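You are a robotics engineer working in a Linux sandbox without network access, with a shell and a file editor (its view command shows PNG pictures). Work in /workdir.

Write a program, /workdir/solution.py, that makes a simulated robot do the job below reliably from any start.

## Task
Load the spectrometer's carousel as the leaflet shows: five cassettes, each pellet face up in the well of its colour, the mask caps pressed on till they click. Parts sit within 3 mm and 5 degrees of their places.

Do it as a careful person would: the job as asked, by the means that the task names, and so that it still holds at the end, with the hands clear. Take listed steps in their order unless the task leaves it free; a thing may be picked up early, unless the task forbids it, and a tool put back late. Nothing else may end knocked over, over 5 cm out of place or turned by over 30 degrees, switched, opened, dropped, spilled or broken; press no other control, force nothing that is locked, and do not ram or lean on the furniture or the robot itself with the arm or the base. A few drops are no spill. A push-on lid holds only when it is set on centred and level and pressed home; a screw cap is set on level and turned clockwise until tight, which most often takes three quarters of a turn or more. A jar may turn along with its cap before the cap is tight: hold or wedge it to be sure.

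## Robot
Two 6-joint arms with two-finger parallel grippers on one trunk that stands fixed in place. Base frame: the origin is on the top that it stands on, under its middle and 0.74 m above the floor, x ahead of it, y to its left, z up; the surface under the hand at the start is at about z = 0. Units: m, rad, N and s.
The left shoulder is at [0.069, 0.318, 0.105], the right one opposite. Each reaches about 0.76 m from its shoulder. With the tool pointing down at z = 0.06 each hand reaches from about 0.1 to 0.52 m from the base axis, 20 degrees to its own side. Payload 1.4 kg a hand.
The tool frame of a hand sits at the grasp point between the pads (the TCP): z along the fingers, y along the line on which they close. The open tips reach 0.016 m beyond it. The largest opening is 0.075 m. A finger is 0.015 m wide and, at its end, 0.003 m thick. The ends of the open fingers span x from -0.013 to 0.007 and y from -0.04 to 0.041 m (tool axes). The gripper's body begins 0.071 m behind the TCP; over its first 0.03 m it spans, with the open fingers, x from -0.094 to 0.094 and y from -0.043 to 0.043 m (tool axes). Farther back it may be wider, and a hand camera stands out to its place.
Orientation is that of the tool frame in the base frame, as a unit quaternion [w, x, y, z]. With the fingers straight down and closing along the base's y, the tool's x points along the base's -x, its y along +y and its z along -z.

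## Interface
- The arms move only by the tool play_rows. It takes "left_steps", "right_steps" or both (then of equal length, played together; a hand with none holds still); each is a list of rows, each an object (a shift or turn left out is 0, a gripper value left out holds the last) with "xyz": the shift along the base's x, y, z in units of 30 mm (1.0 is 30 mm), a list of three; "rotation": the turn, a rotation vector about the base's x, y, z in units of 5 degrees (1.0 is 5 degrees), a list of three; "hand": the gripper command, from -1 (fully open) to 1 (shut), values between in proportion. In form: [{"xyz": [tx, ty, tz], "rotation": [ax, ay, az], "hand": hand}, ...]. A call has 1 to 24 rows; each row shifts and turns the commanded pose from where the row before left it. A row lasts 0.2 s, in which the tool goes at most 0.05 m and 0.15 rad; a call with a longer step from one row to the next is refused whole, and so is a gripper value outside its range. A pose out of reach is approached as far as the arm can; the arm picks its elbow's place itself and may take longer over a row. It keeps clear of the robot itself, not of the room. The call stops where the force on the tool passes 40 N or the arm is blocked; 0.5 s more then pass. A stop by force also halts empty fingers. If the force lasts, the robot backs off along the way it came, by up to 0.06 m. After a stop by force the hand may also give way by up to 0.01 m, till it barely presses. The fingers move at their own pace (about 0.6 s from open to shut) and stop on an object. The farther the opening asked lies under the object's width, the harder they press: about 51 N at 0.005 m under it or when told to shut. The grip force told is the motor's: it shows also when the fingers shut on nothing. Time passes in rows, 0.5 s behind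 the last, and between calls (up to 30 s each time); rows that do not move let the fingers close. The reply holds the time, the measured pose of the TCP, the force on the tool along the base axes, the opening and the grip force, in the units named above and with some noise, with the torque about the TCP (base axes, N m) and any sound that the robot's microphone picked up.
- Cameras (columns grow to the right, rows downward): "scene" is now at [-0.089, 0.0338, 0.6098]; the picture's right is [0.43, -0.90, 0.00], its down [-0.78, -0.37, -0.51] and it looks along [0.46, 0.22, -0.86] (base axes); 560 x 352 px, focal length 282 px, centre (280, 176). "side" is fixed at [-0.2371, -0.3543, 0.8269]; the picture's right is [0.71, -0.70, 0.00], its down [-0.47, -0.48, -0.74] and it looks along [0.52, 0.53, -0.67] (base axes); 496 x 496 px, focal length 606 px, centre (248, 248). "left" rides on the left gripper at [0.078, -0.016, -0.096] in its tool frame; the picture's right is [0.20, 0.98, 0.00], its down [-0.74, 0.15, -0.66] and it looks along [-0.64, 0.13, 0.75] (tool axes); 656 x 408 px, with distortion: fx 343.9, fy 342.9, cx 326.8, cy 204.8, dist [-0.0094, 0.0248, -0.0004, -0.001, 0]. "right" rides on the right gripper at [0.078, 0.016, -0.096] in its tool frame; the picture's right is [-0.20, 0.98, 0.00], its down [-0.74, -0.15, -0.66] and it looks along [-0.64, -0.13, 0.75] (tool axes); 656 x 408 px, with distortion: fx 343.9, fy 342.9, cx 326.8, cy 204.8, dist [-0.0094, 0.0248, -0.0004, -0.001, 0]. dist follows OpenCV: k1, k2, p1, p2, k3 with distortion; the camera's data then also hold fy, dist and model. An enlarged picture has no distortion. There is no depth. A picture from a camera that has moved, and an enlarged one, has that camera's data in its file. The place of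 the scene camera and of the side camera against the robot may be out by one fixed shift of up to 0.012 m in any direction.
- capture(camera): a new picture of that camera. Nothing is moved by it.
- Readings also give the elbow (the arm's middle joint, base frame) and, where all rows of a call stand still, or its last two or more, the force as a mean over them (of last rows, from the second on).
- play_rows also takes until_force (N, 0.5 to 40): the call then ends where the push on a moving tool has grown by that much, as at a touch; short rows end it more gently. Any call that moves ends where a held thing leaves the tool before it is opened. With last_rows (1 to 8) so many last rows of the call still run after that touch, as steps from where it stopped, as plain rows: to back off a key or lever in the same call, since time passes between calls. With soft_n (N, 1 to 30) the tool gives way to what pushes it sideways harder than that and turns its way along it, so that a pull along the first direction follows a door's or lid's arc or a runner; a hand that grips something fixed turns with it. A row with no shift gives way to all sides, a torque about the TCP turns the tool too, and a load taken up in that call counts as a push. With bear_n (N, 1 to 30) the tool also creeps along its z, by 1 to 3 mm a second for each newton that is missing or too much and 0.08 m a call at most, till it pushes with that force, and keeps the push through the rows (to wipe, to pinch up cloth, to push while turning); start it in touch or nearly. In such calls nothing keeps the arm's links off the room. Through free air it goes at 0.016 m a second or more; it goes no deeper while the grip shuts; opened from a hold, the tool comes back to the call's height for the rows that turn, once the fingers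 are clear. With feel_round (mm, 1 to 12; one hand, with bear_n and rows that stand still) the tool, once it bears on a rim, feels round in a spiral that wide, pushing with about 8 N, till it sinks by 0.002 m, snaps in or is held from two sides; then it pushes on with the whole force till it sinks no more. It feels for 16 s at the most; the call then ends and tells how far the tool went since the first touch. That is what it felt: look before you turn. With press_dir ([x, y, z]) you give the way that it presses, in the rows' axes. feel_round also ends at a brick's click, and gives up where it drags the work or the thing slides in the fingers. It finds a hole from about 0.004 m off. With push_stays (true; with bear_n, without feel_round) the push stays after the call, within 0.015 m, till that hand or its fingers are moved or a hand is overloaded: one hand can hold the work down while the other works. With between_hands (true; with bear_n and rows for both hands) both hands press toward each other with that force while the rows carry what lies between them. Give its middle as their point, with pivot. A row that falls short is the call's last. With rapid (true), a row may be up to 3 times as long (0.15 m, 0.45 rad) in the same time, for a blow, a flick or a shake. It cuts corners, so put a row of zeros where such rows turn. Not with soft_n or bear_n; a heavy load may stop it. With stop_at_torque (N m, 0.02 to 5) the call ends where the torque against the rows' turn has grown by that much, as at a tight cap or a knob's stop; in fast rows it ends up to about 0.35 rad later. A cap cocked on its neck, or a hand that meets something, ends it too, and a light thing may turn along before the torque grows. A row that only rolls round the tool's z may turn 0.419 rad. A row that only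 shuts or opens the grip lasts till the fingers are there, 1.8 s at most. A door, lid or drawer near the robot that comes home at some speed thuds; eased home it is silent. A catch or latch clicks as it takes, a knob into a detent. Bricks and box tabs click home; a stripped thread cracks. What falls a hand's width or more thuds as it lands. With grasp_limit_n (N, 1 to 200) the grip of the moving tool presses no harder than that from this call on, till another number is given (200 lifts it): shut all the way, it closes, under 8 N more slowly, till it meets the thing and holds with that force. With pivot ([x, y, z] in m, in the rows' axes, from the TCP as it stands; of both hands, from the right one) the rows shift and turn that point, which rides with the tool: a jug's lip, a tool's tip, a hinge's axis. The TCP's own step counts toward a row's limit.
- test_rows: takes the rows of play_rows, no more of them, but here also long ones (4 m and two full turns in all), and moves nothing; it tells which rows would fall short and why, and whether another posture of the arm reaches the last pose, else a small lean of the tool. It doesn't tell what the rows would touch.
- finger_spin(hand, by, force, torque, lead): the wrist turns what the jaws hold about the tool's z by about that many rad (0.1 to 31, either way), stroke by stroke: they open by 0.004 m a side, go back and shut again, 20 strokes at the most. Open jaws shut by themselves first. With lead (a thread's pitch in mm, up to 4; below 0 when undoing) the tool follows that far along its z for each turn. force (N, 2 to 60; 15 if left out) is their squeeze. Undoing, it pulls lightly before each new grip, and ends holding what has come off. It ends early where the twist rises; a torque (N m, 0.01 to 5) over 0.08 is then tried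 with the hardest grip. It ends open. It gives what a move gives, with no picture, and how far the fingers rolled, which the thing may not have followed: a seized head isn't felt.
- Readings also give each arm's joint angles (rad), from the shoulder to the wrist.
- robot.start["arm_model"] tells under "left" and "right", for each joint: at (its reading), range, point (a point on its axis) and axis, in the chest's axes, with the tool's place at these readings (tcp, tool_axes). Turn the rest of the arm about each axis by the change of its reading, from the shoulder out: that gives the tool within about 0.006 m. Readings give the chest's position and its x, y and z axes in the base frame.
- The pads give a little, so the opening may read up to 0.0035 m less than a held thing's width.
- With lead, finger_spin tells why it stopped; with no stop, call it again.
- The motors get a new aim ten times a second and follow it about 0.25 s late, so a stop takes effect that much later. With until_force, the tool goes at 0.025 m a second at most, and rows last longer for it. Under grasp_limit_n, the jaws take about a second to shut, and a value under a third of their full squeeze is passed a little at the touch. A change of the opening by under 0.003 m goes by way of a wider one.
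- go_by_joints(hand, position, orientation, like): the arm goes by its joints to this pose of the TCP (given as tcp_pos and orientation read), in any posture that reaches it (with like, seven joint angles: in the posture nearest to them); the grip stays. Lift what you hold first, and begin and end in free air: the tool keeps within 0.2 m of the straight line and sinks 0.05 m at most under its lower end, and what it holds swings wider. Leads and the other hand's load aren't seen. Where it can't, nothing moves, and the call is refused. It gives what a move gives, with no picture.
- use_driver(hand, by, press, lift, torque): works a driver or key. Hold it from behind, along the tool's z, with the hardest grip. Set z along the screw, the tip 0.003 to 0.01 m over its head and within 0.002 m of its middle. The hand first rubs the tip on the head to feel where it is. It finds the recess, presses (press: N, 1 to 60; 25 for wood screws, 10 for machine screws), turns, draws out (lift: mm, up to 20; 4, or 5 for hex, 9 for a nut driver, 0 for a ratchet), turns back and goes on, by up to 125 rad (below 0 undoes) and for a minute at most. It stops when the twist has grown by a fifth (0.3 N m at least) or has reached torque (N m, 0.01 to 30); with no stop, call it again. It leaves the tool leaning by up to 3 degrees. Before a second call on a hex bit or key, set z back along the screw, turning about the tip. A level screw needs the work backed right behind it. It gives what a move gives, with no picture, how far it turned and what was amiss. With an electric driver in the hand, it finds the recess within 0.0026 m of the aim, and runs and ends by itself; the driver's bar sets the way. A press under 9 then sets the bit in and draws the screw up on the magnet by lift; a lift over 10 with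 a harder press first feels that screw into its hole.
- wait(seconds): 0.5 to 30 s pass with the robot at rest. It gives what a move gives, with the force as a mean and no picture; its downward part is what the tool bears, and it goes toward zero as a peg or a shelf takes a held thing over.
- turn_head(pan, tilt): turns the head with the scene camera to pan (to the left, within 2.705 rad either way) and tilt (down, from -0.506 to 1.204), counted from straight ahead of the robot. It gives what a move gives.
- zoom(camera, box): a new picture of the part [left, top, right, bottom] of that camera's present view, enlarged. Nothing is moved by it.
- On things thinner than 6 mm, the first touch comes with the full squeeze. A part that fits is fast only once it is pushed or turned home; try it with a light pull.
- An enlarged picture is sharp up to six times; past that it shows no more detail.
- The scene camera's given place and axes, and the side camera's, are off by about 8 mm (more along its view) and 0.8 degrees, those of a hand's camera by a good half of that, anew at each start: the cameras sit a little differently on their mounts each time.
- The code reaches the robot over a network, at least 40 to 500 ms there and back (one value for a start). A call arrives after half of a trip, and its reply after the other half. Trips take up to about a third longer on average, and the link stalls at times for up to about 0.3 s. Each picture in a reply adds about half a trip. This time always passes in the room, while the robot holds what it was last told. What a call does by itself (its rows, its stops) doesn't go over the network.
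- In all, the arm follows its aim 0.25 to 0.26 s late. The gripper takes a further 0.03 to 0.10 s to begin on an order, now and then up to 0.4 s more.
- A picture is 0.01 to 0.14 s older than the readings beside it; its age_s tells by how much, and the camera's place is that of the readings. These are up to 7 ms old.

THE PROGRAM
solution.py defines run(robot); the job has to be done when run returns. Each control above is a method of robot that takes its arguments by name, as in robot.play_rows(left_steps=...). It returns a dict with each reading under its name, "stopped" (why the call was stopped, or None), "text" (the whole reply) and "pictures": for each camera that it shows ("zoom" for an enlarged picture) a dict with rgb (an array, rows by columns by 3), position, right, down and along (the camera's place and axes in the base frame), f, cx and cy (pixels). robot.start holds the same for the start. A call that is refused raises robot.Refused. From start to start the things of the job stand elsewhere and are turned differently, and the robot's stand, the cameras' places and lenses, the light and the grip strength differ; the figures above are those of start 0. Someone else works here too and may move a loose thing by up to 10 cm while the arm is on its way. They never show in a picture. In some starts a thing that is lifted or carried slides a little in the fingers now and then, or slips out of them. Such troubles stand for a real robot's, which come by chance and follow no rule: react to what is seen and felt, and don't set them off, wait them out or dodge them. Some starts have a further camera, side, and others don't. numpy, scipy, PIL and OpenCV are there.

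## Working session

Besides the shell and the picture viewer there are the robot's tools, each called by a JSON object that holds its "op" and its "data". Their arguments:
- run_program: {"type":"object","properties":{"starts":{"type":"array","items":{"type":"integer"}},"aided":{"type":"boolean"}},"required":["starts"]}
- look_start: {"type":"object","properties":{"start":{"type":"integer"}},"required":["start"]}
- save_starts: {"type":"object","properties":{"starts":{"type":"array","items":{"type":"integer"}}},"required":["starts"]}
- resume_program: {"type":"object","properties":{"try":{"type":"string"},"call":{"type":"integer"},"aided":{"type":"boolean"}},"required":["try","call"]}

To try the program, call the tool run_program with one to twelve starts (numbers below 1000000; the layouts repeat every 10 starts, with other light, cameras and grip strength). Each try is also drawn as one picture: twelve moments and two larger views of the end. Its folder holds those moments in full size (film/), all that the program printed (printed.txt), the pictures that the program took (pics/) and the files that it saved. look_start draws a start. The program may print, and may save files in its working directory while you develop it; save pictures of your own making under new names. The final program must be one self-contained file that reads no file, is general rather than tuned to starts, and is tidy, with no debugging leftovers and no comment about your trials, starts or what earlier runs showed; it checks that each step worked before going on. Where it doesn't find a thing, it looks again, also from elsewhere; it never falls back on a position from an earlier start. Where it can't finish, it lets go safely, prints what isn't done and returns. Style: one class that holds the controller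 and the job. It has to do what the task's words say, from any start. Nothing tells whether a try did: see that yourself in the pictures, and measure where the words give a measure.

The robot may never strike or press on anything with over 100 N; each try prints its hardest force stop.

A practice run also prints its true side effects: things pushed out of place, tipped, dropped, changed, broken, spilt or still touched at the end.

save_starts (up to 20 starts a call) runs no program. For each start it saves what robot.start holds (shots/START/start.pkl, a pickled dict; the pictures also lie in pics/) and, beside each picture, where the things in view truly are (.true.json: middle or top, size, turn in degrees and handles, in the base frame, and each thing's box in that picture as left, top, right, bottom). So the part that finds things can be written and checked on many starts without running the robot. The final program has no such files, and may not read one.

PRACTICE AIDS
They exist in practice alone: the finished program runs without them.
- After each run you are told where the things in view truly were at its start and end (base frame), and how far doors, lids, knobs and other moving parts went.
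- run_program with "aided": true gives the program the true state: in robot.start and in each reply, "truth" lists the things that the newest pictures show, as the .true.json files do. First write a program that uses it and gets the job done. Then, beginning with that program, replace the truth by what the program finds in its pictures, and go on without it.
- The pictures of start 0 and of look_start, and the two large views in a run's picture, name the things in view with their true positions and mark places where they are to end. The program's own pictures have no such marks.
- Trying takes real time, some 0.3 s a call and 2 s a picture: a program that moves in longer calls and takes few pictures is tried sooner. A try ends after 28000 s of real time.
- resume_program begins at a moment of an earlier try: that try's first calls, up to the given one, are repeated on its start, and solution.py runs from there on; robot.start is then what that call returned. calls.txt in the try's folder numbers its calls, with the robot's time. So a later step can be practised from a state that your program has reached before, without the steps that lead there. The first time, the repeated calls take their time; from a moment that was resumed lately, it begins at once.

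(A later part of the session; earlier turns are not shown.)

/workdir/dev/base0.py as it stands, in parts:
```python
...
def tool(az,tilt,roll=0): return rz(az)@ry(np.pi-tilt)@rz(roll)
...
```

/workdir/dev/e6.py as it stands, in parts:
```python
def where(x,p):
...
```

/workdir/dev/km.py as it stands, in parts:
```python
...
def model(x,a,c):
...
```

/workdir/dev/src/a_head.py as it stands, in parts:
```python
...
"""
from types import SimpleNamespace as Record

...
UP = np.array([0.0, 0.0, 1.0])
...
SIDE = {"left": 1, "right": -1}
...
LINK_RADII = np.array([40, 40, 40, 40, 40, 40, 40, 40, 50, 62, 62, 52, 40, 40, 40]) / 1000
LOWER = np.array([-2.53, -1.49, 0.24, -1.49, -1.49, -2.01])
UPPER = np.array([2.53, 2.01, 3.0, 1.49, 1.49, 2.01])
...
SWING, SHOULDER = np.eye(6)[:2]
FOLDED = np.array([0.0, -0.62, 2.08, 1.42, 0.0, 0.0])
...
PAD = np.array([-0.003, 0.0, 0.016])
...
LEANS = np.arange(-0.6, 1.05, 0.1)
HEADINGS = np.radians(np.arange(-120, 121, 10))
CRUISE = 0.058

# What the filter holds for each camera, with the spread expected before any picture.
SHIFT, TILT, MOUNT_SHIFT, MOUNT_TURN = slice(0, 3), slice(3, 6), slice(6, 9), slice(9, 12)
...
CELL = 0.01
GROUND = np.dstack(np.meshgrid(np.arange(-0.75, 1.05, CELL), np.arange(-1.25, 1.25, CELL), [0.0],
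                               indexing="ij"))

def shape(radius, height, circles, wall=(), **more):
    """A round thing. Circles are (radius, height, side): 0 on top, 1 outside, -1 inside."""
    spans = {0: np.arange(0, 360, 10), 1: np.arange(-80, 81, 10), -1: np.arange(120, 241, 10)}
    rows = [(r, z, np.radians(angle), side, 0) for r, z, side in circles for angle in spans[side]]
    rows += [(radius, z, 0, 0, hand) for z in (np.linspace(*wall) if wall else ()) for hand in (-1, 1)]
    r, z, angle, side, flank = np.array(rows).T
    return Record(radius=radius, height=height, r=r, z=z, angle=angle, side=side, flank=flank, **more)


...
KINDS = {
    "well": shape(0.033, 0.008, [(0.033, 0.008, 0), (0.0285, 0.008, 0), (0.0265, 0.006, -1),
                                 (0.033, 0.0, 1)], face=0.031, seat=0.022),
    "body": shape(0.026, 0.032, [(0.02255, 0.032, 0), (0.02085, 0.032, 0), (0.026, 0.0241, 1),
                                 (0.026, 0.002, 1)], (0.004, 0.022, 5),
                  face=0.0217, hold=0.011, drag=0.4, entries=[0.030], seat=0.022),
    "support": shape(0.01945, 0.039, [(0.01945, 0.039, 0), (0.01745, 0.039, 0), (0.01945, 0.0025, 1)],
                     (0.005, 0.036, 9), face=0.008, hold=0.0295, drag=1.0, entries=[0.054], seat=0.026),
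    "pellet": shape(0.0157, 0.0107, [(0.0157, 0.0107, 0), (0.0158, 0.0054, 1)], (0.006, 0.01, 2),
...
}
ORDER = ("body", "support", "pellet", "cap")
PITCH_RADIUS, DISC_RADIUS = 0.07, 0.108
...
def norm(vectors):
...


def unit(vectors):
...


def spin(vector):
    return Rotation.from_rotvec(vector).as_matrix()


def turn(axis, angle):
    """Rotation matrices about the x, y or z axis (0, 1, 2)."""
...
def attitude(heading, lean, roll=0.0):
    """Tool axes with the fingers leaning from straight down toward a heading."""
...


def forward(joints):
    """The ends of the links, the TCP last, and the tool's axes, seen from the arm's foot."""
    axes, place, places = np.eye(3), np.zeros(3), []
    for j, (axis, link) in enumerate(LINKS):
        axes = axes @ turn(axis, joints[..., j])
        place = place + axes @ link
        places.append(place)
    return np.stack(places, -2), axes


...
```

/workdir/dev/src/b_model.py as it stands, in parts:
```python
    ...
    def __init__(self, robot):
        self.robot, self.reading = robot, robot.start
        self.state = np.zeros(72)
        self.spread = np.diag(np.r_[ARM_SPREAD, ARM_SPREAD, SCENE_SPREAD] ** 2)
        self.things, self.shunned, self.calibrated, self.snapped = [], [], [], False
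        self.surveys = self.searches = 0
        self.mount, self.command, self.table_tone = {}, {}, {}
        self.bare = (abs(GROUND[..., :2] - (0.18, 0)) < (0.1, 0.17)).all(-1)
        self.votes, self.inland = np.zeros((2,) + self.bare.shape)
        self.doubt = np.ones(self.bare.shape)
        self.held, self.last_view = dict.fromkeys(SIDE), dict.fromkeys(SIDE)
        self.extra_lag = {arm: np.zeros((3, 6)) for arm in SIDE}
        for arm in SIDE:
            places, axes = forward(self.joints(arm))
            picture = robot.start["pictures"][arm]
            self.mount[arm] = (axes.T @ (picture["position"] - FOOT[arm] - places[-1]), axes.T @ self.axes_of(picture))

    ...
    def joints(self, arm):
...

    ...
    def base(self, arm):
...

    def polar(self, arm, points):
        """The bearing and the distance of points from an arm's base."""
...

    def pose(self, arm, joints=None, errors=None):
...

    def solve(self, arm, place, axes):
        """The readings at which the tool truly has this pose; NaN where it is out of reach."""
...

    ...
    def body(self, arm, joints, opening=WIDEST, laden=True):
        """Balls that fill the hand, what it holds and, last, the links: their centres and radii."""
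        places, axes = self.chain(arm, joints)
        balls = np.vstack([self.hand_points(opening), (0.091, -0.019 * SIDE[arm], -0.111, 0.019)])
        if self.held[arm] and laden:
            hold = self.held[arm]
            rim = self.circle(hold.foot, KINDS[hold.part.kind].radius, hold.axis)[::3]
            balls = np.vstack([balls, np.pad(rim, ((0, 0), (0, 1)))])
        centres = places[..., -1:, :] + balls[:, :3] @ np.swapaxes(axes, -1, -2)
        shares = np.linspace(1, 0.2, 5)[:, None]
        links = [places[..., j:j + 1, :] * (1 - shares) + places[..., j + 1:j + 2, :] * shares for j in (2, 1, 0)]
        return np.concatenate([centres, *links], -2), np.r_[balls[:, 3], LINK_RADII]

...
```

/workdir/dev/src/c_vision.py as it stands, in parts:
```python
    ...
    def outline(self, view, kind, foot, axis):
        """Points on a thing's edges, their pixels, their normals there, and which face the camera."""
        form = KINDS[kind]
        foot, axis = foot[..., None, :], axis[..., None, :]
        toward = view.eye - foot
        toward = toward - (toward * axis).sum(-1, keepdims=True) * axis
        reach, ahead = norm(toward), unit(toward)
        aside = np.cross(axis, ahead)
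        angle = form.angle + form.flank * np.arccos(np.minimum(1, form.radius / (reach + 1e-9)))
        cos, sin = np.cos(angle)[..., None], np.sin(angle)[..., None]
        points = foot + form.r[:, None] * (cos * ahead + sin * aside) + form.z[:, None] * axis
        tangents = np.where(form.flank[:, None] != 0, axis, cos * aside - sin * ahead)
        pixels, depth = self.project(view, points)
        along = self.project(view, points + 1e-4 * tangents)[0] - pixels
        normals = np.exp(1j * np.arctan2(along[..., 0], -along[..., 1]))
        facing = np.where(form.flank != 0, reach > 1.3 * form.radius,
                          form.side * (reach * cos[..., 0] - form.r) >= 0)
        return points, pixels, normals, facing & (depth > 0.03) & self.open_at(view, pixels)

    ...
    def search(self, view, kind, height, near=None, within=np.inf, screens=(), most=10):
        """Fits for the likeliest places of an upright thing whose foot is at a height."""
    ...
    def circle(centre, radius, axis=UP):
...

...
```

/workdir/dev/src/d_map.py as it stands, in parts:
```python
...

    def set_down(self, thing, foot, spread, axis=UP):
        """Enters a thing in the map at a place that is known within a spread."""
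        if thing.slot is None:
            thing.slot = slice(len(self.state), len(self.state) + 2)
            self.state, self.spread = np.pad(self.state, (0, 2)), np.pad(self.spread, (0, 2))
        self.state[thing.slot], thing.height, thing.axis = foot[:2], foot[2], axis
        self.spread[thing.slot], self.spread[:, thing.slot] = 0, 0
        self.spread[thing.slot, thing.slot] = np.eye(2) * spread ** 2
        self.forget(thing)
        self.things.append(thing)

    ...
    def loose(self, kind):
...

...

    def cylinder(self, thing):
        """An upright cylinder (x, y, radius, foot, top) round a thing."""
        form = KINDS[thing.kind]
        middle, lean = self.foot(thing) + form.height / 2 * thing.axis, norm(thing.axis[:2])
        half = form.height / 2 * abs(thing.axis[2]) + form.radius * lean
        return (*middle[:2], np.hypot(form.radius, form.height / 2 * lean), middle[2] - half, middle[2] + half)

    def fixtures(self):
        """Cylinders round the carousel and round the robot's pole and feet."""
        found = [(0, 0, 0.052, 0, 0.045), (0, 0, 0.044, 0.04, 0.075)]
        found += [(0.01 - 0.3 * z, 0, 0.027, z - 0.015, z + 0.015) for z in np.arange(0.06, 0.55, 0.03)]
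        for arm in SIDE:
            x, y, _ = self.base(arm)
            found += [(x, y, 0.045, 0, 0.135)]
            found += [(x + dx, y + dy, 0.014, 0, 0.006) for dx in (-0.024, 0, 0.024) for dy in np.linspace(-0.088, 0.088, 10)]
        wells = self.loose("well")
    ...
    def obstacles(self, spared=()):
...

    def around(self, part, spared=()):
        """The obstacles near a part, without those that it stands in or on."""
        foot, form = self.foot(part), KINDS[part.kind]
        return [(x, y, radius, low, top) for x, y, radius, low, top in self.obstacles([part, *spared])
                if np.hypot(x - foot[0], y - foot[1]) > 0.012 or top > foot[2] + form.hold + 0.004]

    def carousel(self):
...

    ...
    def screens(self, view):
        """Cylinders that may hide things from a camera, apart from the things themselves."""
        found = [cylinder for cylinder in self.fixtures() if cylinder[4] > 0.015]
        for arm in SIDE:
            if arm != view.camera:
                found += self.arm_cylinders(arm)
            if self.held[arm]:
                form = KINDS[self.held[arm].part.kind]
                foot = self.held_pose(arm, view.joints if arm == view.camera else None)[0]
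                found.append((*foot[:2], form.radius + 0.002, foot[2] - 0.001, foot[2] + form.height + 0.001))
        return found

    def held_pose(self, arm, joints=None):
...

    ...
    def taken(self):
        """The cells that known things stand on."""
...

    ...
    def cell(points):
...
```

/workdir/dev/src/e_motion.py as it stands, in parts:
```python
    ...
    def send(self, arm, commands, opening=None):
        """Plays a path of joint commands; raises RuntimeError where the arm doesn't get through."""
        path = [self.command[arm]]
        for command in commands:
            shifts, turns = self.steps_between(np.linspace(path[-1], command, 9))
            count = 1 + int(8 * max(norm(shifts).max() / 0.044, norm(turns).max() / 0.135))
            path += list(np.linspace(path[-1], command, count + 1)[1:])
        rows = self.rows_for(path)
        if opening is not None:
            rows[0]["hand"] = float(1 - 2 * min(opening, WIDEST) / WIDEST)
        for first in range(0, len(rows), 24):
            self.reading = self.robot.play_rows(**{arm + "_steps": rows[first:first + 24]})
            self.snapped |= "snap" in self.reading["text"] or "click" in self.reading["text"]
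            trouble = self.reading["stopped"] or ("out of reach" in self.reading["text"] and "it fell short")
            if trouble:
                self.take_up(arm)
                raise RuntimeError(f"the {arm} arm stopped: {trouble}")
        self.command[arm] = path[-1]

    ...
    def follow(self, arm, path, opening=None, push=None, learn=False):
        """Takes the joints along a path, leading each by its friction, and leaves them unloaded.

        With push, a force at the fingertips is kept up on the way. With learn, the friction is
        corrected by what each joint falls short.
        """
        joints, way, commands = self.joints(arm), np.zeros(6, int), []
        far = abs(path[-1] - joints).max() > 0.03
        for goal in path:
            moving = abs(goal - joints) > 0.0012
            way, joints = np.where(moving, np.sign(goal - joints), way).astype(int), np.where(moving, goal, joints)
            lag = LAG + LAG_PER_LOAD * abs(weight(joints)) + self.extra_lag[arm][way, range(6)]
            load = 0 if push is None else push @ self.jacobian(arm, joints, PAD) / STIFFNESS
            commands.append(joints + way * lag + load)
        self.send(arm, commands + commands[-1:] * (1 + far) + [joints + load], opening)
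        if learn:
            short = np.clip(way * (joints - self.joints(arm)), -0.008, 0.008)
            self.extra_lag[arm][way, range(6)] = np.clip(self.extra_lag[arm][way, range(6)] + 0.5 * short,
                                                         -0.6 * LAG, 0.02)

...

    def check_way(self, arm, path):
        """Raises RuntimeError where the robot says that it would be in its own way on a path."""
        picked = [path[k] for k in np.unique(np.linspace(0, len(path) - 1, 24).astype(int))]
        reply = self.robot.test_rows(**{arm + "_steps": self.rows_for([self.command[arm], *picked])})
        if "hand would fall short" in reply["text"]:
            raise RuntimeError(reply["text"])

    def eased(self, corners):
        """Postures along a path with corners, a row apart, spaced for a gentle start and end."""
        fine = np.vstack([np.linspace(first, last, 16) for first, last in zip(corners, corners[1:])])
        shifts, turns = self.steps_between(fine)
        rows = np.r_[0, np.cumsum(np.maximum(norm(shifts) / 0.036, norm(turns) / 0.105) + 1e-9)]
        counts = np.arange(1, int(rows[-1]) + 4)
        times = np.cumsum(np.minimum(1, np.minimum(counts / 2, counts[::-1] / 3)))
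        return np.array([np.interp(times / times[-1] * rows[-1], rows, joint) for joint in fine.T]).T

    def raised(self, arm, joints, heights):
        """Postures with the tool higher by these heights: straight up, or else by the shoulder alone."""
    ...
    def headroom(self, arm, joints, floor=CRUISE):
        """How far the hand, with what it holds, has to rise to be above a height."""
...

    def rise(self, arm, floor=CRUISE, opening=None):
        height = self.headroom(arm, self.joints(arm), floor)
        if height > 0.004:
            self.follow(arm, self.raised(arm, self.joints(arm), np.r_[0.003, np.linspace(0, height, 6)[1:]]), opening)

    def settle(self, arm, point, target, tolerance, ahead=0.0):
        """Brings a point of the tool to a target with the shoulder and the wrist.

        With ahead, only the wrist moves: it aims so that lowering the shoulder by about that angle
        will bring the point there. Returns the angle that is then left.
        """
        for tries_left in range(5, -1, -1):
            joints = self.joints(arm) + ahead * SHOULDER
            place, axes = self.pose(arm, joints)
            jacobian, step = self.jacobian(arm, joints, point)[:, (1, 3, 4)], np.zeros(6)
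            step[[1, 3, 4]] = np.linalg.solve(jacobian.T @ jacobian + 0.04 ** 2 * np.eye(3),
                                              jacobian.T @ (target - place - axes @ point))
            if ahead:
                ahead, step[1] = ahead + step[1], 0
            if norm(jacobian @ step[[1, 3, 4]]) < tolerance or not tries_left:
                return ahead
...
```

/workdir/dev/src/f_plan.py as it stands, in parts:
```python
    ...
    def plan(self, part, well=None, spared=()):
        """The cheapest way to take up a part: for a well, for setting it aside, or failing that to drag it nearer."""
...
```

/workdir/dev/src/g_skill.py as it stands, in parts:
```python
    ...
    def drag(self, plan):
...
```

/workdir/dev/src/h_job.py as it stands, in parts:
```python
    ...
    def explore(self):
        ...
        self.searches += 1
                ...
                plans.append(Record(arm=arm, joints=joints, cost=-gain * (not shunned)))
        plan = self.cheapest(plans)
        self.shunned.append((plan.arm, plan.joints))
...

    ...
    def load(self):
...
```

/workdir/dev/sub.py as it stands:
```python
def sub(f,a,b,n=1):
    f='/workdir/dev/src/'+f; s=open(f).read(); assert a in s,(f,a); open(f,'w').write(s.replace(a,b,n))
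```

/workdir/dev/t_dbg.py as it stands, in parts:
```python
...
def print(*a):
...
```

{"op": "run_program", "data": {"starts": [16], "aided": true}}

```text
start 16: the program ran to its end; ended at 30 s after 105 calls; force stops 0; side effects: none; picture: runs/020_start16/film.png
truly, at the start (base frame, m): cassette body middle [0.273, 0.176, 0.016], turned -175.0 degrees; pellet support middle [0.442, 0.566, 0.02], turned -66.0 degrees; red ore pellet middle [0.074, 0.163, 0.006], turned 74.0 degrees; cassette body middle [0.28, 0.402, 0.016], turned 62.0 degrees; pellet support middle [0.575, 0.374, 0.02], turned 90.0 degrees; white ore pellet middle [0.242, -0.14, 0.006], turned -152.0 degrees; cassette body middle [0.442, 0.401, 0.016], turned -156.0 degrees; pellet support middle [0.674, 0.576, 0.02], turned 82.0 degrees; orange ore pellet middle [0.434, 0.145, 0.006], turned -119.0 degrees; cassette body middle [0.634, 0.678, 0.016], turned -78.0 degrees; pellet support middle [0.675, 0.379, 0.02], turned -158.0 degrees; black ore pellet middle [0.117, 0.352, 0.006], turned 141.0 degrees; cassette body middle [0.499, 0.228, 0.016], turned -15.0 degrees; pellet support middle [0.629, 0.491, 0.02], turned 38.0 degrees; green ore pellet middle [0.166, 0.136, 0.006], turned -70.0 degrees; mask cap middle [-0.035, -0.105, 0.015], turned 86.0 degrees
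truly, at the end (base frame, m): cassette body middle [0.273, 0.176, 0.016], turned -175.0 degrees; pellet support middle [0.442, 0.566, 0.02], turned -66.0 degrees; red ore pellet middle [0.074, 0.163, 0.006], turned 74.0 degrees; cassette body middle [0.28, 0.402, 0.016], turned 62.0 degrees; pellet support middle [0.575, 0.374, 0.02], turned 90.0 degrees; white ore pellet middle [0.242, -0.14, 0.006], turned -152.0 degrees; cassette body middle [0.442, 0.401, 0.016], turned -156.0 degrees; pellet support middle [0.674, 0.576, 0.02], turned 82.0 degrees; orange ore pellet middle [0.434, 0.145, 0.006], turned -119.0 degrees; cassette body middle [0.634, 0.678, 0.016], turned -78.0 degrees; pellet support middle [0.675, 0.379, 0.02], turned -158.0 degrees; black ore pellet middle [0.117, 0.352, 0.006], turned 141.0 degrees; cassette body middle [0.499, 0.228, 0.016], turned -15.0 degrees; pellet support middle [0.629, 0.491, 0.02], turned 38.0 degrees; green ore pellet middle [0.166, 0.136, 0.006], turned -70.0 degrees; mask cap middle [-0.035, -0.105, 0.015], turned 86.0 degrees
[array([0.117, 0.352, 0.   ])] 201
95
```

```bash
cd /workdir/dev; cat > o6.py <<'EOF'
import pickle,numpy as np,re,glob
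R=pickle.load(open(sorted(glob.glob('../runs/*/R.pkl'))[-1],'rb'))
for name in('base','pole'):
  for arm in('left','right'):
    print(name,arm); S=[r for r in R if r[:2]==(name,arm)]
    for lean in sorted({round(r[3],1) for r in S}):
        out=''
        for r in S:
            if round(r[3],1)==lean:
                m=re.search(r'fall short: row ([\d, ]+) \(row \d+: the arm would meet the (\w+)',r[6]); ok='+' if not m else ('~' if '24' not in m[1] else '-')+('o' if m[2]=='other' else '')
                out+=' %d:%d%s'%(np.degrees(r[2]).round(),r[4]*1e3,ok)
        print('  ',lean,out)
EOF
python3 o6.py
```

```text
base left
   -0.6  -90:-5- -75:-1- -60:-8- -15:-11- 0:-4- 15:-1- 30:-2- 45:-2- 60:-2- 75:-2- 90:-5-
   -0.4  -75:-1- -60:-4- 15:-7- 30:-2- 45:-2- 60:-2- 75:-2-
   -0.2  -75:-10- -60:-8- -45:-10- 15:-9- 30:-8- 45:-2- 60:-2- 75:-10-
   0.0  45:-6-
base right
pole left
   -0.6  -120:7- -105:7- -90:7+ -75:7+
   -0.4  -120:14- -105:7- -90:-2- -75:-10-
   -0.2  -120:7- -105:4- -90:0-
   0.6  30:-7- 45:-3- 60:2- 75:0- 90:1-
   0.8  15:1- 30:13- 45:12- 60:9- 75:9- 90:16+
pole right
   -0.6  60:25+ 75:20+
   -0.4  15:-6- 30:8+ 45:17+ 60:10+ 75:0+ 90:-8+ 120:-10+
   -0.2  15:-6- 30:7+ 45:11+ 60:0+ 120:-9-
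   0.0  15:-9- 30:-5- 45:3+ 60:-9+ 120:0-
   0.4  -105:0+ -90:0+ -75:-6+ -60:-8+ -45:-1- -30:9+ -15:7+ 0:1+ 15:-6-
   0.6  -90:16+ -75:13+ -60:7+ -45:6+ -30:8+ -15:13+ 0:11+ 15:8- 30:-5-
   0.8  -90:36+ -75:30+ -60:22+ -45:13+ -30:8+ -15:12+ 0:12+ 15:5- 30:-3-
```

```bash
cd /workdir/dev; cp -r src src_v1
cat > ed1.py <<'EOF'
from sub import sub
sub('a_head.py','LOWER = np.array([-2.53, -1.49, 0.24,','LOWER = np.array([-2.53, -1.49, 0.55,')
sub('a_head.py','HEADINGS = np.radians(np.arange(-120, 121, 10))','HEADINGS = np.radians(np.arange(-150, 151, 10))')
sub('a_head.py','''CRUISE = 0.058
''','''CRUISE = 0.058
STEADY_ELBOW = 0.72
''')
sub('a_head.py','''def shape(radius, height, circles, wall=(), **more):
    """A round thing. Circles are (radius, height, side): 0 on top, 1 outside, -1 inside."""
    spans = {0: np.arange(0, 360, 10), 1: np.arange(-80, 81, 10), -1: np.arange(120, 241, 10)}
    rows = [(r, z, np.radians(angle), side, 0) for r, z, side in circles for angle in spans[side]]
    rows += [(radius, z, 0, 0, hand) for z in (np.linspace(*wall) if wall else ()) for hand in (-1, 1)]
    r, z, angle, side, flank = np.array(rows).T
    return Record(radius=radius, height=height, r=r, z=z, angle=angle, side=side, flank=flank, **more)
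''','''def shape(radius, height, circles, wall=(), chamfer=0.0, **more):
    """A round thing. Circles are (radius, height, side): 0 on top, 1 outside, -1 inside; its rim is the first."""
    spans = {0: np.arange(0, 360, 10), 1: np.arange(-80, 81, 10), -1: np.arange(120, 241, 10)}
    rows = [(r, z, np.radians(angle), side, 0) for r, z, side in circles for angle in spans[side]]
    rows += [(radius, z, 0, 0, hand) for z in (np.linspace(*wall) if wall else ()) for hand in (-1, 1)]
    r, z, angle, side, flank = np.array(rows).T
    return Record(radius=radius, height=height, r=r, z=z, angle=angle, side=side, flank=flank,
                  rim=np.arange(len(r)) < 36, chamfer=chamfer * (z == chamfer), **more)
''')
sub('a_head.py','''(0.026, 0.002, 1)], (0.004, 0.022, 5),''','''(0.026, 0.002, 1)], (0.004, 0.022, 5), 0.002,''')
sub('a_head.py','''(0.005, 0.036, 9), face''','''(0.005, 0.036, 9), 0.0025, face''')
sub('a_head.py','''ORDER = (''','''UNDERSIDES = {
    "body": shape(0.026, 0.032, [(0.026, 0.030, 0), (0.026, 0.0079, 1)], (0.01, 0.028, 5)),
    "support": shape(0.01945, 0.039, [(0.01945, 0.0365, 0), (0.01945, 0.0, 1)], (0.003, 0.034, 9)),
    "pellet": shape(0.0157, 0.0107, [(0.0158, 0.0107, 0), (0.0157, 0.0, 1)], (0.002, 0.008, 2)),
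    "cap": shape(0.0273, 0.0306, [(0.0273, 0.0306, 0), (0.0273, 0.0008, 1)], (0.003, 0.028, 7)),
}
ORDER = (''')
sub('a_head.py','''def spin(vector):''','''def wrapped(angle):
    return (angle + np.pi) % (2 * np.pi) - np.pi


def first(plans):
    return next(filter(None, plans), None)


def cheapest(plans):
    return min(filter(None, plans), key=lambda plan: plan.cost, default=None)


def spin(vector):''')
sub('b_model.py','''        self.surveys = self.searches = 0
''','''        self.surveys, self.searches, self.search_until = 0, 0, 10
        self.tumbled, self.least_elbow = set(), STEADY_ELBOW
''')
sub('b_model.py','''            hold = self.held[arm]
            rim = self.circle(hold.foot, KINDS[hold.part.kind].radius, hold.axis)[::3]
            balls = np.vstack([balls, np.pad(rim, ((0, 0), (0, 1)))])
''','''            hold, form = self.held[arm], KINDS[self.held[arm].part.kind]
            rim = self.circle(hold.foot, form.radius, hold.axis)[::3]
            balls = np.vstack([balls, np.pad([*rim, *(rim + form.height * hold.axis)], ((0, 0), (0, 1)))])
''')
sub('c_vision.py','''        form = KINDS[kind]
        foot, axis = foot[..., None, :], axis[..., None, :]
        toward = view.eye - foot
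        toward = toward - (toward * axis).sum(-1, keepdims=True) * axis
        reach, ahead = norm(toward), unit(toward)
        aside = np.cross(axis, ahead)
        angle = form.angle + form.flank * np.arccos(np.minimum(1, form.radius / (reach + 1e-9)))
        cos, sin = np.cos(angle)[..., None], np.sin(angle)[..., None]
        points = foot + form.r[:, None] * (cos * ahead + sin * aside) + form.z[:, None] * axis
''','''        form = KINDS[kind]
        if ((view.eye - foot) * axis).sum(-1).mean() < form.height / 2 and kind in UNDERSIDES:
            form, foot, axis = UNDERSIDES[kind], foot + form.height * axis, -axis
        foot, axis = foot[..., None, :], axis[..., None, :]
        above = ((view.eye - foot) * axis).sum(-1)
        toward = view.eye - foot - above[..., None] * axis
        reach, ahead = norm(toward), unit(toward)
        aside = np.cross(axis, ahead)
        angle = form.angle + form.flank * np.arccos(np.minimum(1, form.radius / (reach + 1e-9)))
        cos, sin = np.cos(angle)[..., None], np.sin(angle)[..., None]
        before = reach * cos[..., 0] - form.r
        cut = form.chamfer * (before > above - form.z)
        points = foot + (form.r - cut)[..., None] * (cos * ahead + sin * aside) + (form.z - cut)[..., None] * axis
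''')
sub('c_vision.py','''        facing = np.where(form.flank != 0, reach > 1.3 * form.radius,
                          form.side * (reach * cos[..., 0] - form.r) >= 0)
''','''        facing = np.where(form.side != 0, form.side * before > 0, (above > form.z) | form.rim & (before > 0))
        facing = np.where(form.flank != 0, reach > 1.3 * form.radius, facing)
''')
# motion
sub('e_motion.py','''        far = abs(path[-1] - joints).max() > 0.03
''','''        far, rest = abs(path[-1] - joints).max() > 0.03, self.command[arm] if push is None else joints
''')
sub('e_motion.py','''            commands.append(joints + way * lag + load)
        self.send(arm, commands + commands[-1:] * (1 + far) + [joints + load], opening)
''','''            rest = np.where(way != 0, joints, rest)
            commands.append(rest + way * lag + load)
        self.send(arm, commands + commands[-1:] * (1 + far) + [rest + load], opening)
''')
sub('e_motion.py','''        for first in range(0, len(rows), 24):
            self.reading = self.robot.play_rows(**{arm + "_steps": rows[first:first + 24]})''','''        for start in range(0, len(rows), 24):
            self.reading = self.robot.play_rows(**{arm + "_steps": rows[start:start + 24]})''')
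sub('e_motion.py','''[np.linspace(first, last, 16) for first, last in zip(corners, corners[1:])]''','''[np.linspace(start, end, 16) for start, end in zip(corners, corners[1:])]''')
sub('e_motion.py','''    def rise(self, arm, floor=CRUISE, opening=None):
        height = self.headroom(arm, self.joints(arm), floor)
        if height > 0.004:
            self.follow(arm, self.raised(arm, self.joints(arm), np.r_[0.003, np.linspace(0, height, 6)[1:]]), opening)
''','''    def ascent(self, arm, joints, floor=CRUISE):
        """Postures that lift the hand over a height, higher on a stretched arm, as far as the robot leaves room."""
        height = max(0.0, self.headroom(arm, joints, floor + np.interp(joints[2], (0.6, 1.0), (0.025, 0))))
        path = self.raised(arm, joints, np.r_[0, min(0.003, height), np.linspace(0, height, 6)[1:]])
        room = self.room(*self.body(arm, path, self.reading[arm + "_opening"]))
        return path[np.minimum.accumulate(room) > min(0.008, room[0] - 0.004)]

    def rise(self, arm, floor=CRUISE):
        path = self.ascent(arm, self.joints(arm), floor)
        if abs(path[-1] - path[0]).max() > 0.005:
            self.follow(arm, path[1:])
''')
sub('e_motion.py','''        With ahead, only the wrist moves: it aims so that lowering the shoulder by about that angle
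        will bring the point there. Returns the angle that is then left.
        """
''','''        The tolerance is one length, or one for each of the base's axes. With ahead, only the wrist
        moves: it aims so that lowering the shoulder by about that angle will bring the point there.
        Returns the angle that is then left.
        """
''')
sub('e_motion.py','''if norm(jacobian @ step[[1, 3, 4]]) < tolerance or not tries_left:''','''if norm(jacobian @ step[[1, 3, 4]] / tolerance) < 1 or not tries_left:''')
EOF
python3 ed1.py; grep -n "first\b" src/*.py | grep -v '"""' | cut -c1-150
```

```text
src/a_head.py:106:def first(plans):
src/c_vision.py:126:        first = np.maximum(0, (foot - points[:, 2]) / rise)
src/c_vision.py:129:        nearest = np.clip(-(dx * ray[:, 0] + dy * ray[:, 1]) / (norm(ray[:, :2]) ** 2 + 1e-12), first, last)
src/c_vision.py:130:        return ((first < last) & (np.hypot(dx + nearest * ray[:, 0], dy + nearest * ray[:, 1]) < radius)).any(0)
src/c_vision.py:253:        first = unit(np.cross(axis, (0.6, 0.8, 0.01)))
src/c_vision.py:255:        return centre + radius * (np.cos(angles) * first + np.sin(angles) * np.cross(axis, first))
src/f_plan.py:97:                first = top - beyond * way
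src/f_plan.py:98:                ends = [self.solve(arm, tip - axes @ PAD, axes) for tip in (first, first + length * way)]
src/f_plan.py:144:            first, last = (self.raised(arm, joints, height)[0] for joints in (start, goal))
src/f_plan.py:145:            options += [[start, first, goal], [start, last, goal], [start, first, last, goal]]
src/f_plan.py:147:            first, last = (joints + share * (FOLDED - joints) * (1 - SWING) for joints in (start, goal))
src/f_plan.py:148:            options += [[start, first, goal], [start, last, goal], [start, first, last, goal]]
```

```bash
cd /workdir/dev; cat > src/f_plan.py <<'EOF'

    # ---------------------------------------------------------------- planning

    @staticmethod
    def clearance(centres, radii, cylinders):
        """For each posture, the least distance between its balls and some upright cylinders."""
        cylinders = np.array(cylinders)
        near = (cylinders[:, :2] + cylinders[:, 2:3] > centres[..., :2].min((0, 1)) - 0.1).all(1)
        near &= (cylinders[:, :2] - cylinders[:, 2:3] < centres[..., :2].max((0, 1)) + 0.1).all(1)
        x, y, radius, foot, top = np.float32(cylinders[near]).T
        east, north, high = np.float32(np.moveaxis(centres, -1, 0)[..., None])
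        apart = np.maximum(np.hypot(east - x, north - y) - radius, np.maximum(foot - high, high - top))
        return (apart.min(-1, initial=1) - radii - 0.003 * (radii > 0)).min(-1)

    def room(self, centres, radii):
        """For each posture, how far the arm keeps from the robot's pole and feet and from itself."""
        own = (norm(centres[:, :-15, None] - centres[:, None, -5:]).min(-1) - radii[:-15]).min(-1) - 0.03
        return np.minimum(own, self.clearance(centres[:, :-2], radii[:-2], self.keep_out()))

    def gaps(self, arm, joints, opening, cylinders, laden=True):
        """For each posture: the gap to known things, to ground never seen bare, and the lowest height."""
        centres, radii = self.body(arm, joints, opening, laden)
        room, centres, radii = self.room(centres, radii), centres[:, :-2], radii[:-2]
        known = np.minimum(self.clearance(centres, radii, cylinders), room / 2.5)
        unknown = (centres[..., 2] / 6 - self.inland[self.cell(centres)] - radii).min(-1)
        return known, unknown, (centres[..., 2] - radii - 0.003 * (radii > 0)).min(-1)

    def risks(self, arm, joints, opening, cylinders):
        """What speaks against each of some postures at a part; infinite where one can't be taken."""
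        costs, valid = np.full(len(joints), np.inf), joints[:, 2] >= self.least_elbow
        if valid.any():
            joints = joints[valid]
            known, unknown, lowest = self.gaps(arm, joints, opening, cylinders, laden=False)
            cost = 5 * np.exp(-known / 0.004) + 40 * np.clip(0.02 - unknown, 0, 0.1)
            cost += np.exp(-np.minimum(joints - LOWER, UPPER - joints) / 0.1).sum(-1)
            cost += 30 * np.maximum(0, 1 - joints[:, 2]) ** 2
            for other, shunned in self.shunned:
                cost += 5 * (other == arm) * np.exp(-(norm(joints - shunned) / 0.3) ** 2)
            costs[valid] = np.where((known > 0.0005) & (lowest > 0.001), cost, np.inf)
        return costs

    @staticmethod
    def hold_at(part, lean, tip=0.0):
        """Where a part's foot and axis lie in the frame of a tool that grips it at a lean.

        The part is tipped from upright by an angle, toward the heading of the tool.
        """
        form, up, axis = KINDS[part.kind], attitude(0, lean).T @ UP, attitude(0, lean + tip).T @ UP
        across = np.interp(lean, (-0.6, 0.35, 1.0), (-0.007, -0.003, 0.002))
        corner = min((x - across) * up[0] for x in (-0.01, 0.005))
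        depth = form.height / 2 - form.hold if abs(np.cos(tip)) > 0.5 else 0.006
        return Record(part=part, lean=lean + tip, axis=axis, aside=False,
                      foot=np.array([across, 0, PAD[2]]) + (depth + corner) * up - form.height / 2 * axis)

    def stance(self, arm, hold, ground, cylinders, tip=0.0, headings=HEADINGS):
        """The best posture and opening for a hand whose part rests over a point at a tip, or None."""
        form, found = KINDS[hold.part.kind], []
        axes = attitude(self.polar(arm, ground)[0] + headings, hold.lean - tip)
        middle = ground + half_height(form, np.cos(tip)) * UP
        joints = self.solve(arm, middle - axes @ (hold.foot + form.height / 2 * hold.axis), axes)
        for margin, extra in ((0.007, 0), (0.0035, 1.5)):
            opening = 2 * (form.radius + margin)
            costs = self.risks(arm, joints, opening, cylinders) + 0.7 * headings ** 2 + extra
            if np.isfinite(costs.min()):
                found.append(Record(arm=arm, hold=hold, opening=opening, cost=costs.min(), stroke=None,
                                    joints=joints[costs.argmin()], axis=axes[costs.argmin()] @ hold.axis))
        return cheapest(found)

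    @staticmethod
    def landings(hold):
        """The tips at which a held part can be let go, the best first.

        Each tells how many quarter turns from upright the part will then come to rest.
        """
        form, found = KINDS[hold.part.kind], []
        brinks = np.pi / 2 + np.array([-1, 1]) * np.arctan2(form.height / 2, form.radius)
        for tip in (0.0, np.pi / 2, -np.pi / 2, np.pi, *wrapped(hold.lean - LEANS)):
            if LEANS[0] - 0.05 < wrapped(hold.lean - tip) < LEANS[-1] + 0.05 and abs(abs(tip) - brinks).min() > 0.24:
                turns = (abs(tip) > brinks).sum()
                fall = abs(abs(tip) - turns * np.pi / 2)
                found.append(Record(tip=tip, turns=turns, fall=fall, cost=12 * turns + 8 * fall))
        return sorted(found, key=lambda landing: landing.cost)

    def grasps(self, arm, part, ground, axis, cylinders, leans=LEANS):
        """The best stance at each lean for gripping a part that rests over a point, with its axis so."""
        ways, found = [(np.arccos(axis[2]), HEADINGS)], []
        if abs(axis[2]) < 0.5:
            headings = np.arctan2(axis[1], axis[0]) - self.polar(arm, ground)[0] + np.array([0, -0.1, 0.1])
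            ways = [(np.pi / 2, wrapped(headings)), (-np.pi / 2, wrapped(headings + np.pi))]
        for (tip, headings), lean in product(ways, leans):
            if grasp := self.stance(arm, self.hold_at(part, lean, tip), ground, cylinders, tip, headings):
                grasp.cost += 3 * (lean - 0.33) ** 2 if axis[2] > 0.5 else self.landings(grasp.hold)[0].cost
                found.append(grasp)
        return found

    def main_arm(self):
        return min(SIDE, key=lambda arm: self.polar(arm, self.carousel())[1])

    def placing(self, hold, well):
        foot = np.r_[self.foot(well)[:2], KINDS[hold.part.kind].seat]
        return self.stance(self.main_arm(), hold, foot, self.obstacles([well, hold.part, *well.stack]))

    def plan(self, part, well=None, spared=()):
        """The cheapest way to take up a part: for a well, for setting it aside, or failing that to drag it."""
        main, cylinders, upright = self.main_arm(), self.around(part, spared), part.axis[2] > 0.5
        placings = [self.placing(self.hold_at(part, lean), well) for lean in LEANS if well and upright]
        placings = {placing.hold.lean: placing.cost for placing in placings if placing}
        detour = 4 + min((cost + 3 * (lean - 0.33) ** 2 for lean, cost in placings.items()), default=0)
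        plans = [grasp for arm in SIDE for grasp in self.grasps(arm, part, self.ground(part), part.axis, cylinders)]
        for grasp in plans:
            lean = grasp.hold.lean
            direct = placings.get(lean, np.inf) + 30 * max(0, lean - 0.55, 0.1 - lean)
            grasp.hold.aside = grasp.arm != main or direct > detour
            grasp.cost += detour + 2 * (grasp.arm != main) if grasp.hold.aside else direct
        if part.height < 0.005 or not upright:
            if all(grasp.cost > (25 if upright else 45) for grasp in plans):
                plans += [self.plan_drag(arm, part, cylinders) for arm in SIDE]
        return cheapest(plans)

    def awkwardness(self, arm, points):
        """How far points lie out of an arm's easy reach, or too near to the robot and the carousel."""
        x, y, radius, foot, top = np.array(self.fixtures() + self.keep_out()).T[..., None]
        lacking = np.where(top > 0.04, 0.12, 0.03) + radius - np.hypot(points[:, 0] - x, points[:, 1] - y)
        return np.maximum(0, self.polar(arm, points)[1] - 0.58) + (lacking * (foot < 0.2)).max(0).clip(0)

    def plan_drag(self, arm, part, cylinders):
        """A stroke with the shut fingers on a part's top that draws it to a better place, or None."""
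        form, (*middle, girth, _, height) = KINDS[part.kind], self.cylinder(part)
        top, plans = np.array([*middle, height]), []
        bearing, reach = self.polar(arm, top)
        length = 0.04 if reach < 0.58 else np.clip(reach - 0.6, 0.02, 0.04)
        ways = -turn(2, bearing + np.radians(np.arange(0, 360, 20)))[..., 0]
        gains = (self.awkwardness(arm, top[None]) - self.awkwardness(arm, top + length * ways)) / length
        x, y, radius, foot, _ = np.array(cylinders).T[..., None]
        headings = np.arange(-0.6, 0.61, 0.1) if reach > 0.58 else np.arange(-3, 3.1, 0.25)
        leans = np.arange(1.05, 1.41, 0.05) if reach > 0.58 else np.arange(0.3, 1.3, 0.15)
        axes = np.array([attitude(bearing + heading, lean, roll)
                         for heading, lean, roll in product(headings, leans, (-np.pi / 2, np.pi / 2))])
        for way, gain in zip(ways[gains > 0.6], gains[gains > 0.6]):
            lane = top + np.linspace(0.3, 1, 4)[:, None] * length * way
            if ((np.hypot(lane[:, 0] - x, lane[:, 1] - y) < radius + girth + 0.002) & (foot < 0.03)).any():
                continue
            for behind in (0.01, 0.005, 0.0, -0.005, -0.01):
                tips = top - behind * way + np.outer((0, length), way)
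                ends = [self.solve(arm, tip - axes @ PAD, axes) for tip in tips]
                costs = sum(self.risks(arm, joints, 0, cylinders) for joints in ends) / 2
                costs += 28 - 3 * gain - 300 * behind + 4 * (1 + axes[:, 2, 2]) + 25 * (part.axis[2] < 0.5)
                if np.isfinite(costs.min()):
                    plans.append(Record(arm=arm, hold=Record(part=part), opening=0, cost=costs.min(),
                                        joints=ends[0][costs.argmin()], stroke=length * way))
        return cheapest(plans)

    def plan_clearing(self, part, depth=2):
        """A plan for a neighbour that keeps the hand from a part, or None."""
        others = [thing for kind in ORDER for thing in self.loose(kind) if thing is not part]
        others = sorted(others, key=lambda thing: norm(self.foot(thing) - self.foot(part)))[:6]
        others = [thing for thing in others if norm(self.foot(thing) - self.foot(part)) < 0.2]
        if not self.plan(part, spared=others):
            return None
        blockers = [thing for thing in others if self.plan(part, spared=[thing])] or others
        plan = cheapest(self.plan(thing) for thing in blockers)
        if not plan and depth > 1:
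            plan = cheapest(self.plan_clearing(thing, depth - 1) for thing in blockers[:3])
        return plan

    def free_spots(self, arm):
        """Places on the table with room round them, each with what speaks against it, the best first."""
        room = CELL * cv2.distanceTransform(np.uint8(self.bare & ~self.taken()), cv2.DIST_L2, 5)
        costs = 40 * np.maximum(0, 0.075 - room) + 1.5 * norm(GROUND - self.pose(arm)[0])
        costs += 10 * np.maximum(0, abs(self.polar(self.main_arm(), GROUND)[1] - 0.38) - 0.12)
        costs += norm(GROUND - self.carousel())
        costs[(room < KINDS[self.held[arm].part.kind].radius + 0.008) | (self.polar(arm, GROUND)[1] > 0.7)] = np.inf
        spots = []
        while len(spots) < 60 and np.isfinite(costs.min()):
            spots.append((GROUND.reshape(-1, 3)[costs.argmin()], costs.min()))
            costs[norm(GROUND - spots[-1][0]) < 0.04] = np.inf
        return spots

    def plan_landing(self, arm, landing, spot, cost):
        """A stance that lets the held part go at a spot where the main arm takes it easily, or None."""
        hold, cylinders = self.held[arm], self.obstacles()
        headings = np.radians([-100, -80, 80, 100]) if landing.turns == 1 else HEADINGS
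        stance = any_plan(self.stance(arm, hold, spot + drop * UP, cylinders, landing.tip, headings)
                          for drop in (0, 0.006)[:1 + (landing.tip != 0)])
        if not stance:
            return None
        stance.axis = (UP, unit(stance.axis * (1, 1, 0)), -UP)[landing.turns]
        leans = LEANS if landing.turns else (0.2, 0.4)
        again = cheapest(self.grasps(self.main_arm(), hold.part, spot, stance.axis, cylinders, leans))
        if again:
            stance.cost, stance.spot, stance.fall = stance.cost + again.cost + cost, spot, landing.fall
        return again and stance

    def plan_aside(self, arm):
        """A stance that sets the held part on free table, as nearly upright as the hand can, or None."""
        spots = self.free_spots(arm)
        return any_plan(cheapest(islice(filter(None, (self.plan_landing(arm, landing, *spot) for spot in spots)), 8))
                        for landing in self.landings(self.held[arm]))

    def way_out(self, arm, joints, opening):
        """A posture beside a cramped one, from which the arm folds most freely."""
        place, axes = self.pose(arm, joints)
        shifts = [far * way + up * UP for far, way, up in
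                  product((0.05, 0.1), turn(2, np.arange(8) * np.pi / 4)[..., 0], (0.0, 0.04))]
        postures = self.solve(arm, place + shifts, np.tile(axes, (len(shifts), 1, 1)))

        def gap(posture):
            path = np.vstack([np.linspace(joints, posture, 6)[2:], np.linspace(posture, folded(posture), 12)])
            return min(0.01, self.gaps(arm, path, opening, self.obstacles())[0].min())

        return max([joints, *postures[np.isfinite(postures).all(-1)]], key=gap)

    def routes(self, arm, goal, opening):
        """Paths of postures to a goal that keep clear of the things, by way of higher or more folded ones."""
        cylinders, ends = self.obstacles(), [self.joints(arm), goal]
        for cramped in (False, True):
            start, end = (self.way_out(arm, joints, opening) if cramped else joints for joints in ends)
            options = [[], [np.r_[end[0], start[1:]]], [np.r_[start[0], end[1:]]]]
            pairs = [[self.raised(arm, joints, height)[0] for joints in (start, end)] for height in (0.02, 0.04, 0.08)]
            pairs += [[folded(joints, share) for joints in (start, end)] for share in (0.3, 0.6, 1.0)]
            options += [option for pair in pairs for option in (pair[:1], pair[1:], pair)]
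            plans = []
            for option in options:
                path = self.eased([ends[0], start, *option, end, goal])
                fine = np.vstack([*ends, path, (path[1:] + path[:-1]) / 2])
                known, unknown, lowest = self.gaps(arm, fine, opening, cylinders)
                if known.min() > min(0.003, *(known[:2] - 0.001)) and (abs(fine.clip(LOWER, UPPER) - fine) < 0.04).all():
                    cost = 0.1 * len(path) + 10 * np.exp(-known / 0.006).mean() + 10 * np.exp(-known.min() / 0.006)
                    cost += 200 * np.clip(0.02 - unknown, 0, 0.1).mean() + 100 * np.clip(0.02 - unknown, 0, 0.1).max()
                    plans.append(Record(path=path, cost=cost + 300 * max(0, CRUISE - 0.008 - lowest.min())))
            yield from (plan.path for plan in sorted(plans, key=lambda plan: plan.cost)[:3])

    def make_room(self, arm, postures):
        """Folds the other arm and swings it to where it keeps clear of some postures of this one."""
        other = next(other for other in SIDE if other != arm)
        centres, radii = self.body(arm, np.array(postures))
        now = self.joints(other)

        def gap(joints):
            balls, sizes = self.body(other, joints)
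            return (norm(centres[:, radii > 0, None] - balls[::3]) - radii[radii > 0, None] - sizes[::3]).min()

        if abs(now - FOLDED)[1:].max() > 0.1 or gap(now) < 0.05:
            swings = SIDE[other] * np.arange(-0.4, 2.3, 0.2)
            swing = max(swings, key=lambda swing: min(gap(FOLDED + swing * SWING), 0.09) - 0.005 * abs(swing - now[0]))
            self.travel(other, FOLDED + swing * SWING, alone=True)

    def travel(self, arm, goal, opening=None, onward=(), alone=False):
        """Takes an arm to a posture through free air, if it can also go onward from there."""
        if abs(goal - self.joints(arm)).max() < 0.01 and opening is None:
            return None
        trouble = f"the {arm} arm has no free way"
        for path in self.routes(arm, goal, self.reading[arm + "_opening"] if opening is None else opening):
            if not alone:
                self.make_room(arm, [*path, *onward])
            if not (trouble := self.hindrance(arm, [*path, *onward])):
                return self.follow(arm, path, opening)
        raise RuntimeError(trouble)
EOF
cat > ed2.py <<'EOF'
from sub import sub
sub('a_head.py','def first(plans):','def any_plan(plans):')
sub('a_head.py','from types import','from itertools import islice, product\nfrom types import')
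sub('a_head.py','''def forward(joints):''','''def folded(joints, share=1.0):
    """A posture drawn in toward the folded one, at the same swing."""
    return joints + share * (FOLDED - joints) * (1 - SWING)


def half_height(form, upward):
    """Half the height that a thing takes up when its axis has this upward part."""
    return form.height / 2 * abs(upward) + form.radius * np.sqrt(max(0.0, 1 - upward ** 2))


def forward(joints):''')
sub('e_motion.py','''    def check_way(self, arm, path):
        """Raises RuntimeError where the robot says that it would be in its own way on a path."""''','''    def hindrance(self, arm, path):
        """What the robot says where it would be in its own way on a path; None where it wouldn't."""''')
sub('e_motion.py','''        if "hand would fall short" in reply["text"]:
            raise RuntimeError(reply["text"])
''','''        return reply["text"] if "hand would fall short" in reply["text"] else None
''')
sub('e_motion.py','''    def ascent(self, arm, joints, floor=CRUISE):
        """Postures that lift the hand over a height, higher on a stretched arm, as far as the robot leaves room."""
        height = max(0.0, self.headroom(arm, joints, floor + np.interp(joints[2], (0.6, 1.0), (0.025, 0))))
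        path = self.raised(arm, joints, np.r_[0, min(0.003, height), np.linspace(0, height, 6)[1:]])
        room = self.room(*self.body(arm, path, self.reading[arm + "_opening"]))
        return path[np.minimum.accumulate(room) > min(0.008, room[0] - 0.004)]
''','''    def uncramped(self, arm, path):
        """The beginning of a path, as far as the robot's own parts leave room for it."""
        room = self.room(*self.body(arm, path, self.reading[arm + "_opening"]))
        return path[np.minimum.accumulate(room) > min(0.008, room[0] - 0.004)]

    def ascent(self, arm, joints, floor=CRUISE):
        """Postures that lift the hand over a height, and higher on a stretched arm, which wavers."""
        height = max(0.0, self.headroom(arm, joints, floor + np.interp(joints[2], (0.6, 1.0), (0.025, 0))))
        return self.uncramped(arm, self.raised(arm, joints, np.r_[0, min(0.003, height), np.linspace(0, height, 6)[1:]]))
''')
sub('d_map.py','''    def set_down(self, thing, foot, spread, axis=UP):''','''    def ground(self, thing):
        """The point under a thing's middle on what it rests on."""
        x, y, _, low, _ = self.cylinder(thing)
        return np.array([x, y, low])

    @staticmethod
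    def foot_over(kind, ground, axis):
        """Where a thing's foot is when it rests over a point with its axis so."""
        form = KINDS[kind]
        return ground + half_height(form, axis[2]) * UP - form.height / 2 * axis

    def set_down(self, thing, foot, spread, axis=UP):''')
sub('d_map.py','''    def cylinder(self, thing):
        """An upright cylinder (x, y, radius, foot, top) round a thing."""
        form = KINDS[thing.kind]
        middle, lean = self.foot(thing) + form.height / 2 * thing.axis, norm(thing.axis[:2])
        half = form.height / 2 * abs(thing.axis[2]) + form.radius * lean
        return (*middle[:2], np.hypot(form.radius, form.height / 2 * lean), middle[2] - half, middle[2] + half)

    def fixtures(self):
        """Cylinders round the carousel and round the robot's pole and feet."""
        found = [(0, 0, 0.052, 0, 0.045), (0, 0, 0.044, 0.04, 0.075)]
        found += [(0.01 - 0.3 * z, 0, 0.027, z - 0.015, z + 0.015) for z in np.arange(0.06, 0.55, 0.03)]
        for arm in SIDE:
            x, y, _ = self.base(arm)
            found += [(x, y, 0.045, 0, 0.135)]
''','''    def cylinder(self, thing, pose=None):
        """An upright cylinder (x, y, radius, foot, top) round a thing, where the map has it or at a pose."""
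        form, (foot, axis) = KINDS[thing.kind], pose or (self.foot(thing), thing.axis)
        middle, half = foot + form.height / 2 * axis, half_height(form, axis[2])
        return (*middle[:2], np.hypot(form.radius, form.height / 2 * norm(axis[:2])), middle[2] - half, middle[2] + half)

    def trunk(self):
        """Cylinders round the robot's pole and the columns of its arms."""
        found = [(0, 0, 0.052, 0, 0.045), (0, 0, 0.044, 0.04, 0.075)]
        found += [(0.01 - 0.3 * z, 0, 0.027, z - 0.015, z + 0.015) for z in np.arange(0.06, 0.55, 0.03)]
        return found + [(*self.base(arm)[:2], 0.045, 0, 0.135) for arm in SIDE]

    def keep_out(self):
        """Cylinders round the space that the robot's own guard keeps the arms out of."""
        return self.trunk() + [(*(self.base(arm)[:2] + (0, aside)), radius, 0, top) for arm in SIDE
                               for aside in (-0.07, -0.035, 0.035, 0.07) for radius, top in ((0.045, 0.05), (0.03, 0.07))]

    def fixtures(self):
        """Cylinders round the robot's fixed parts and the carousel."""
        found = self.trunk()
        for arm in SIDE:
            x, y, _ = self.base(arm)
''')
sub('d_map.py','''        foot, form = self.foot(part), KINDS[part.kind]
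        return [(x,''','''        foot, form = self.ground(part), KINDS[part.kind]
        return [(x,''')
sub('d_map.py','''                form = KINDS[self.held[arm].part.kind]
                foot = self.held_pose(arm, view.joints if arm == view.camera else None)[0]
                found.append((*foot[:2], form.radius + 0.002, foot[2] - 0.001, foot[2] + form.height + 0.001))
''','''                pose = self.held_pose(arm, view.joints if arm == view.camera else None)
                found.append(np.add(self.cylinder(self.held[arm].part, pose), (0, 0, 0.002, -0.001, 0.001)))
''')
sub('c_vision.py','''        first = np.maximum(0, (foot - points[:, 2]) / rise)''','''        first = np.maximum(0, (foot - points[:, 2]) / rise)''')
EOF
python3 ed2.py; sed -i 's/self\.cheapest(/cheapest(/g' src/*.py; grep -n "cheapest\|\.aside\|\.lean" src/g_skill.py src/h_job.py
```

```text
src/g_skill.py:75:        self.held[arm] = Record(part=part, foot=(foot - place) @ axes * (1, 0, 1), aside=grasp.aside,
src/h_job.py:74:        plan = cheapest(plans)
src/h_job.py:111:        well = not hold.aside and next((well for well in wells if self.placing(hold, well)), None)
src/h_job.py:118:            hold.aside = hold.part.failures % 3 == 0
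```

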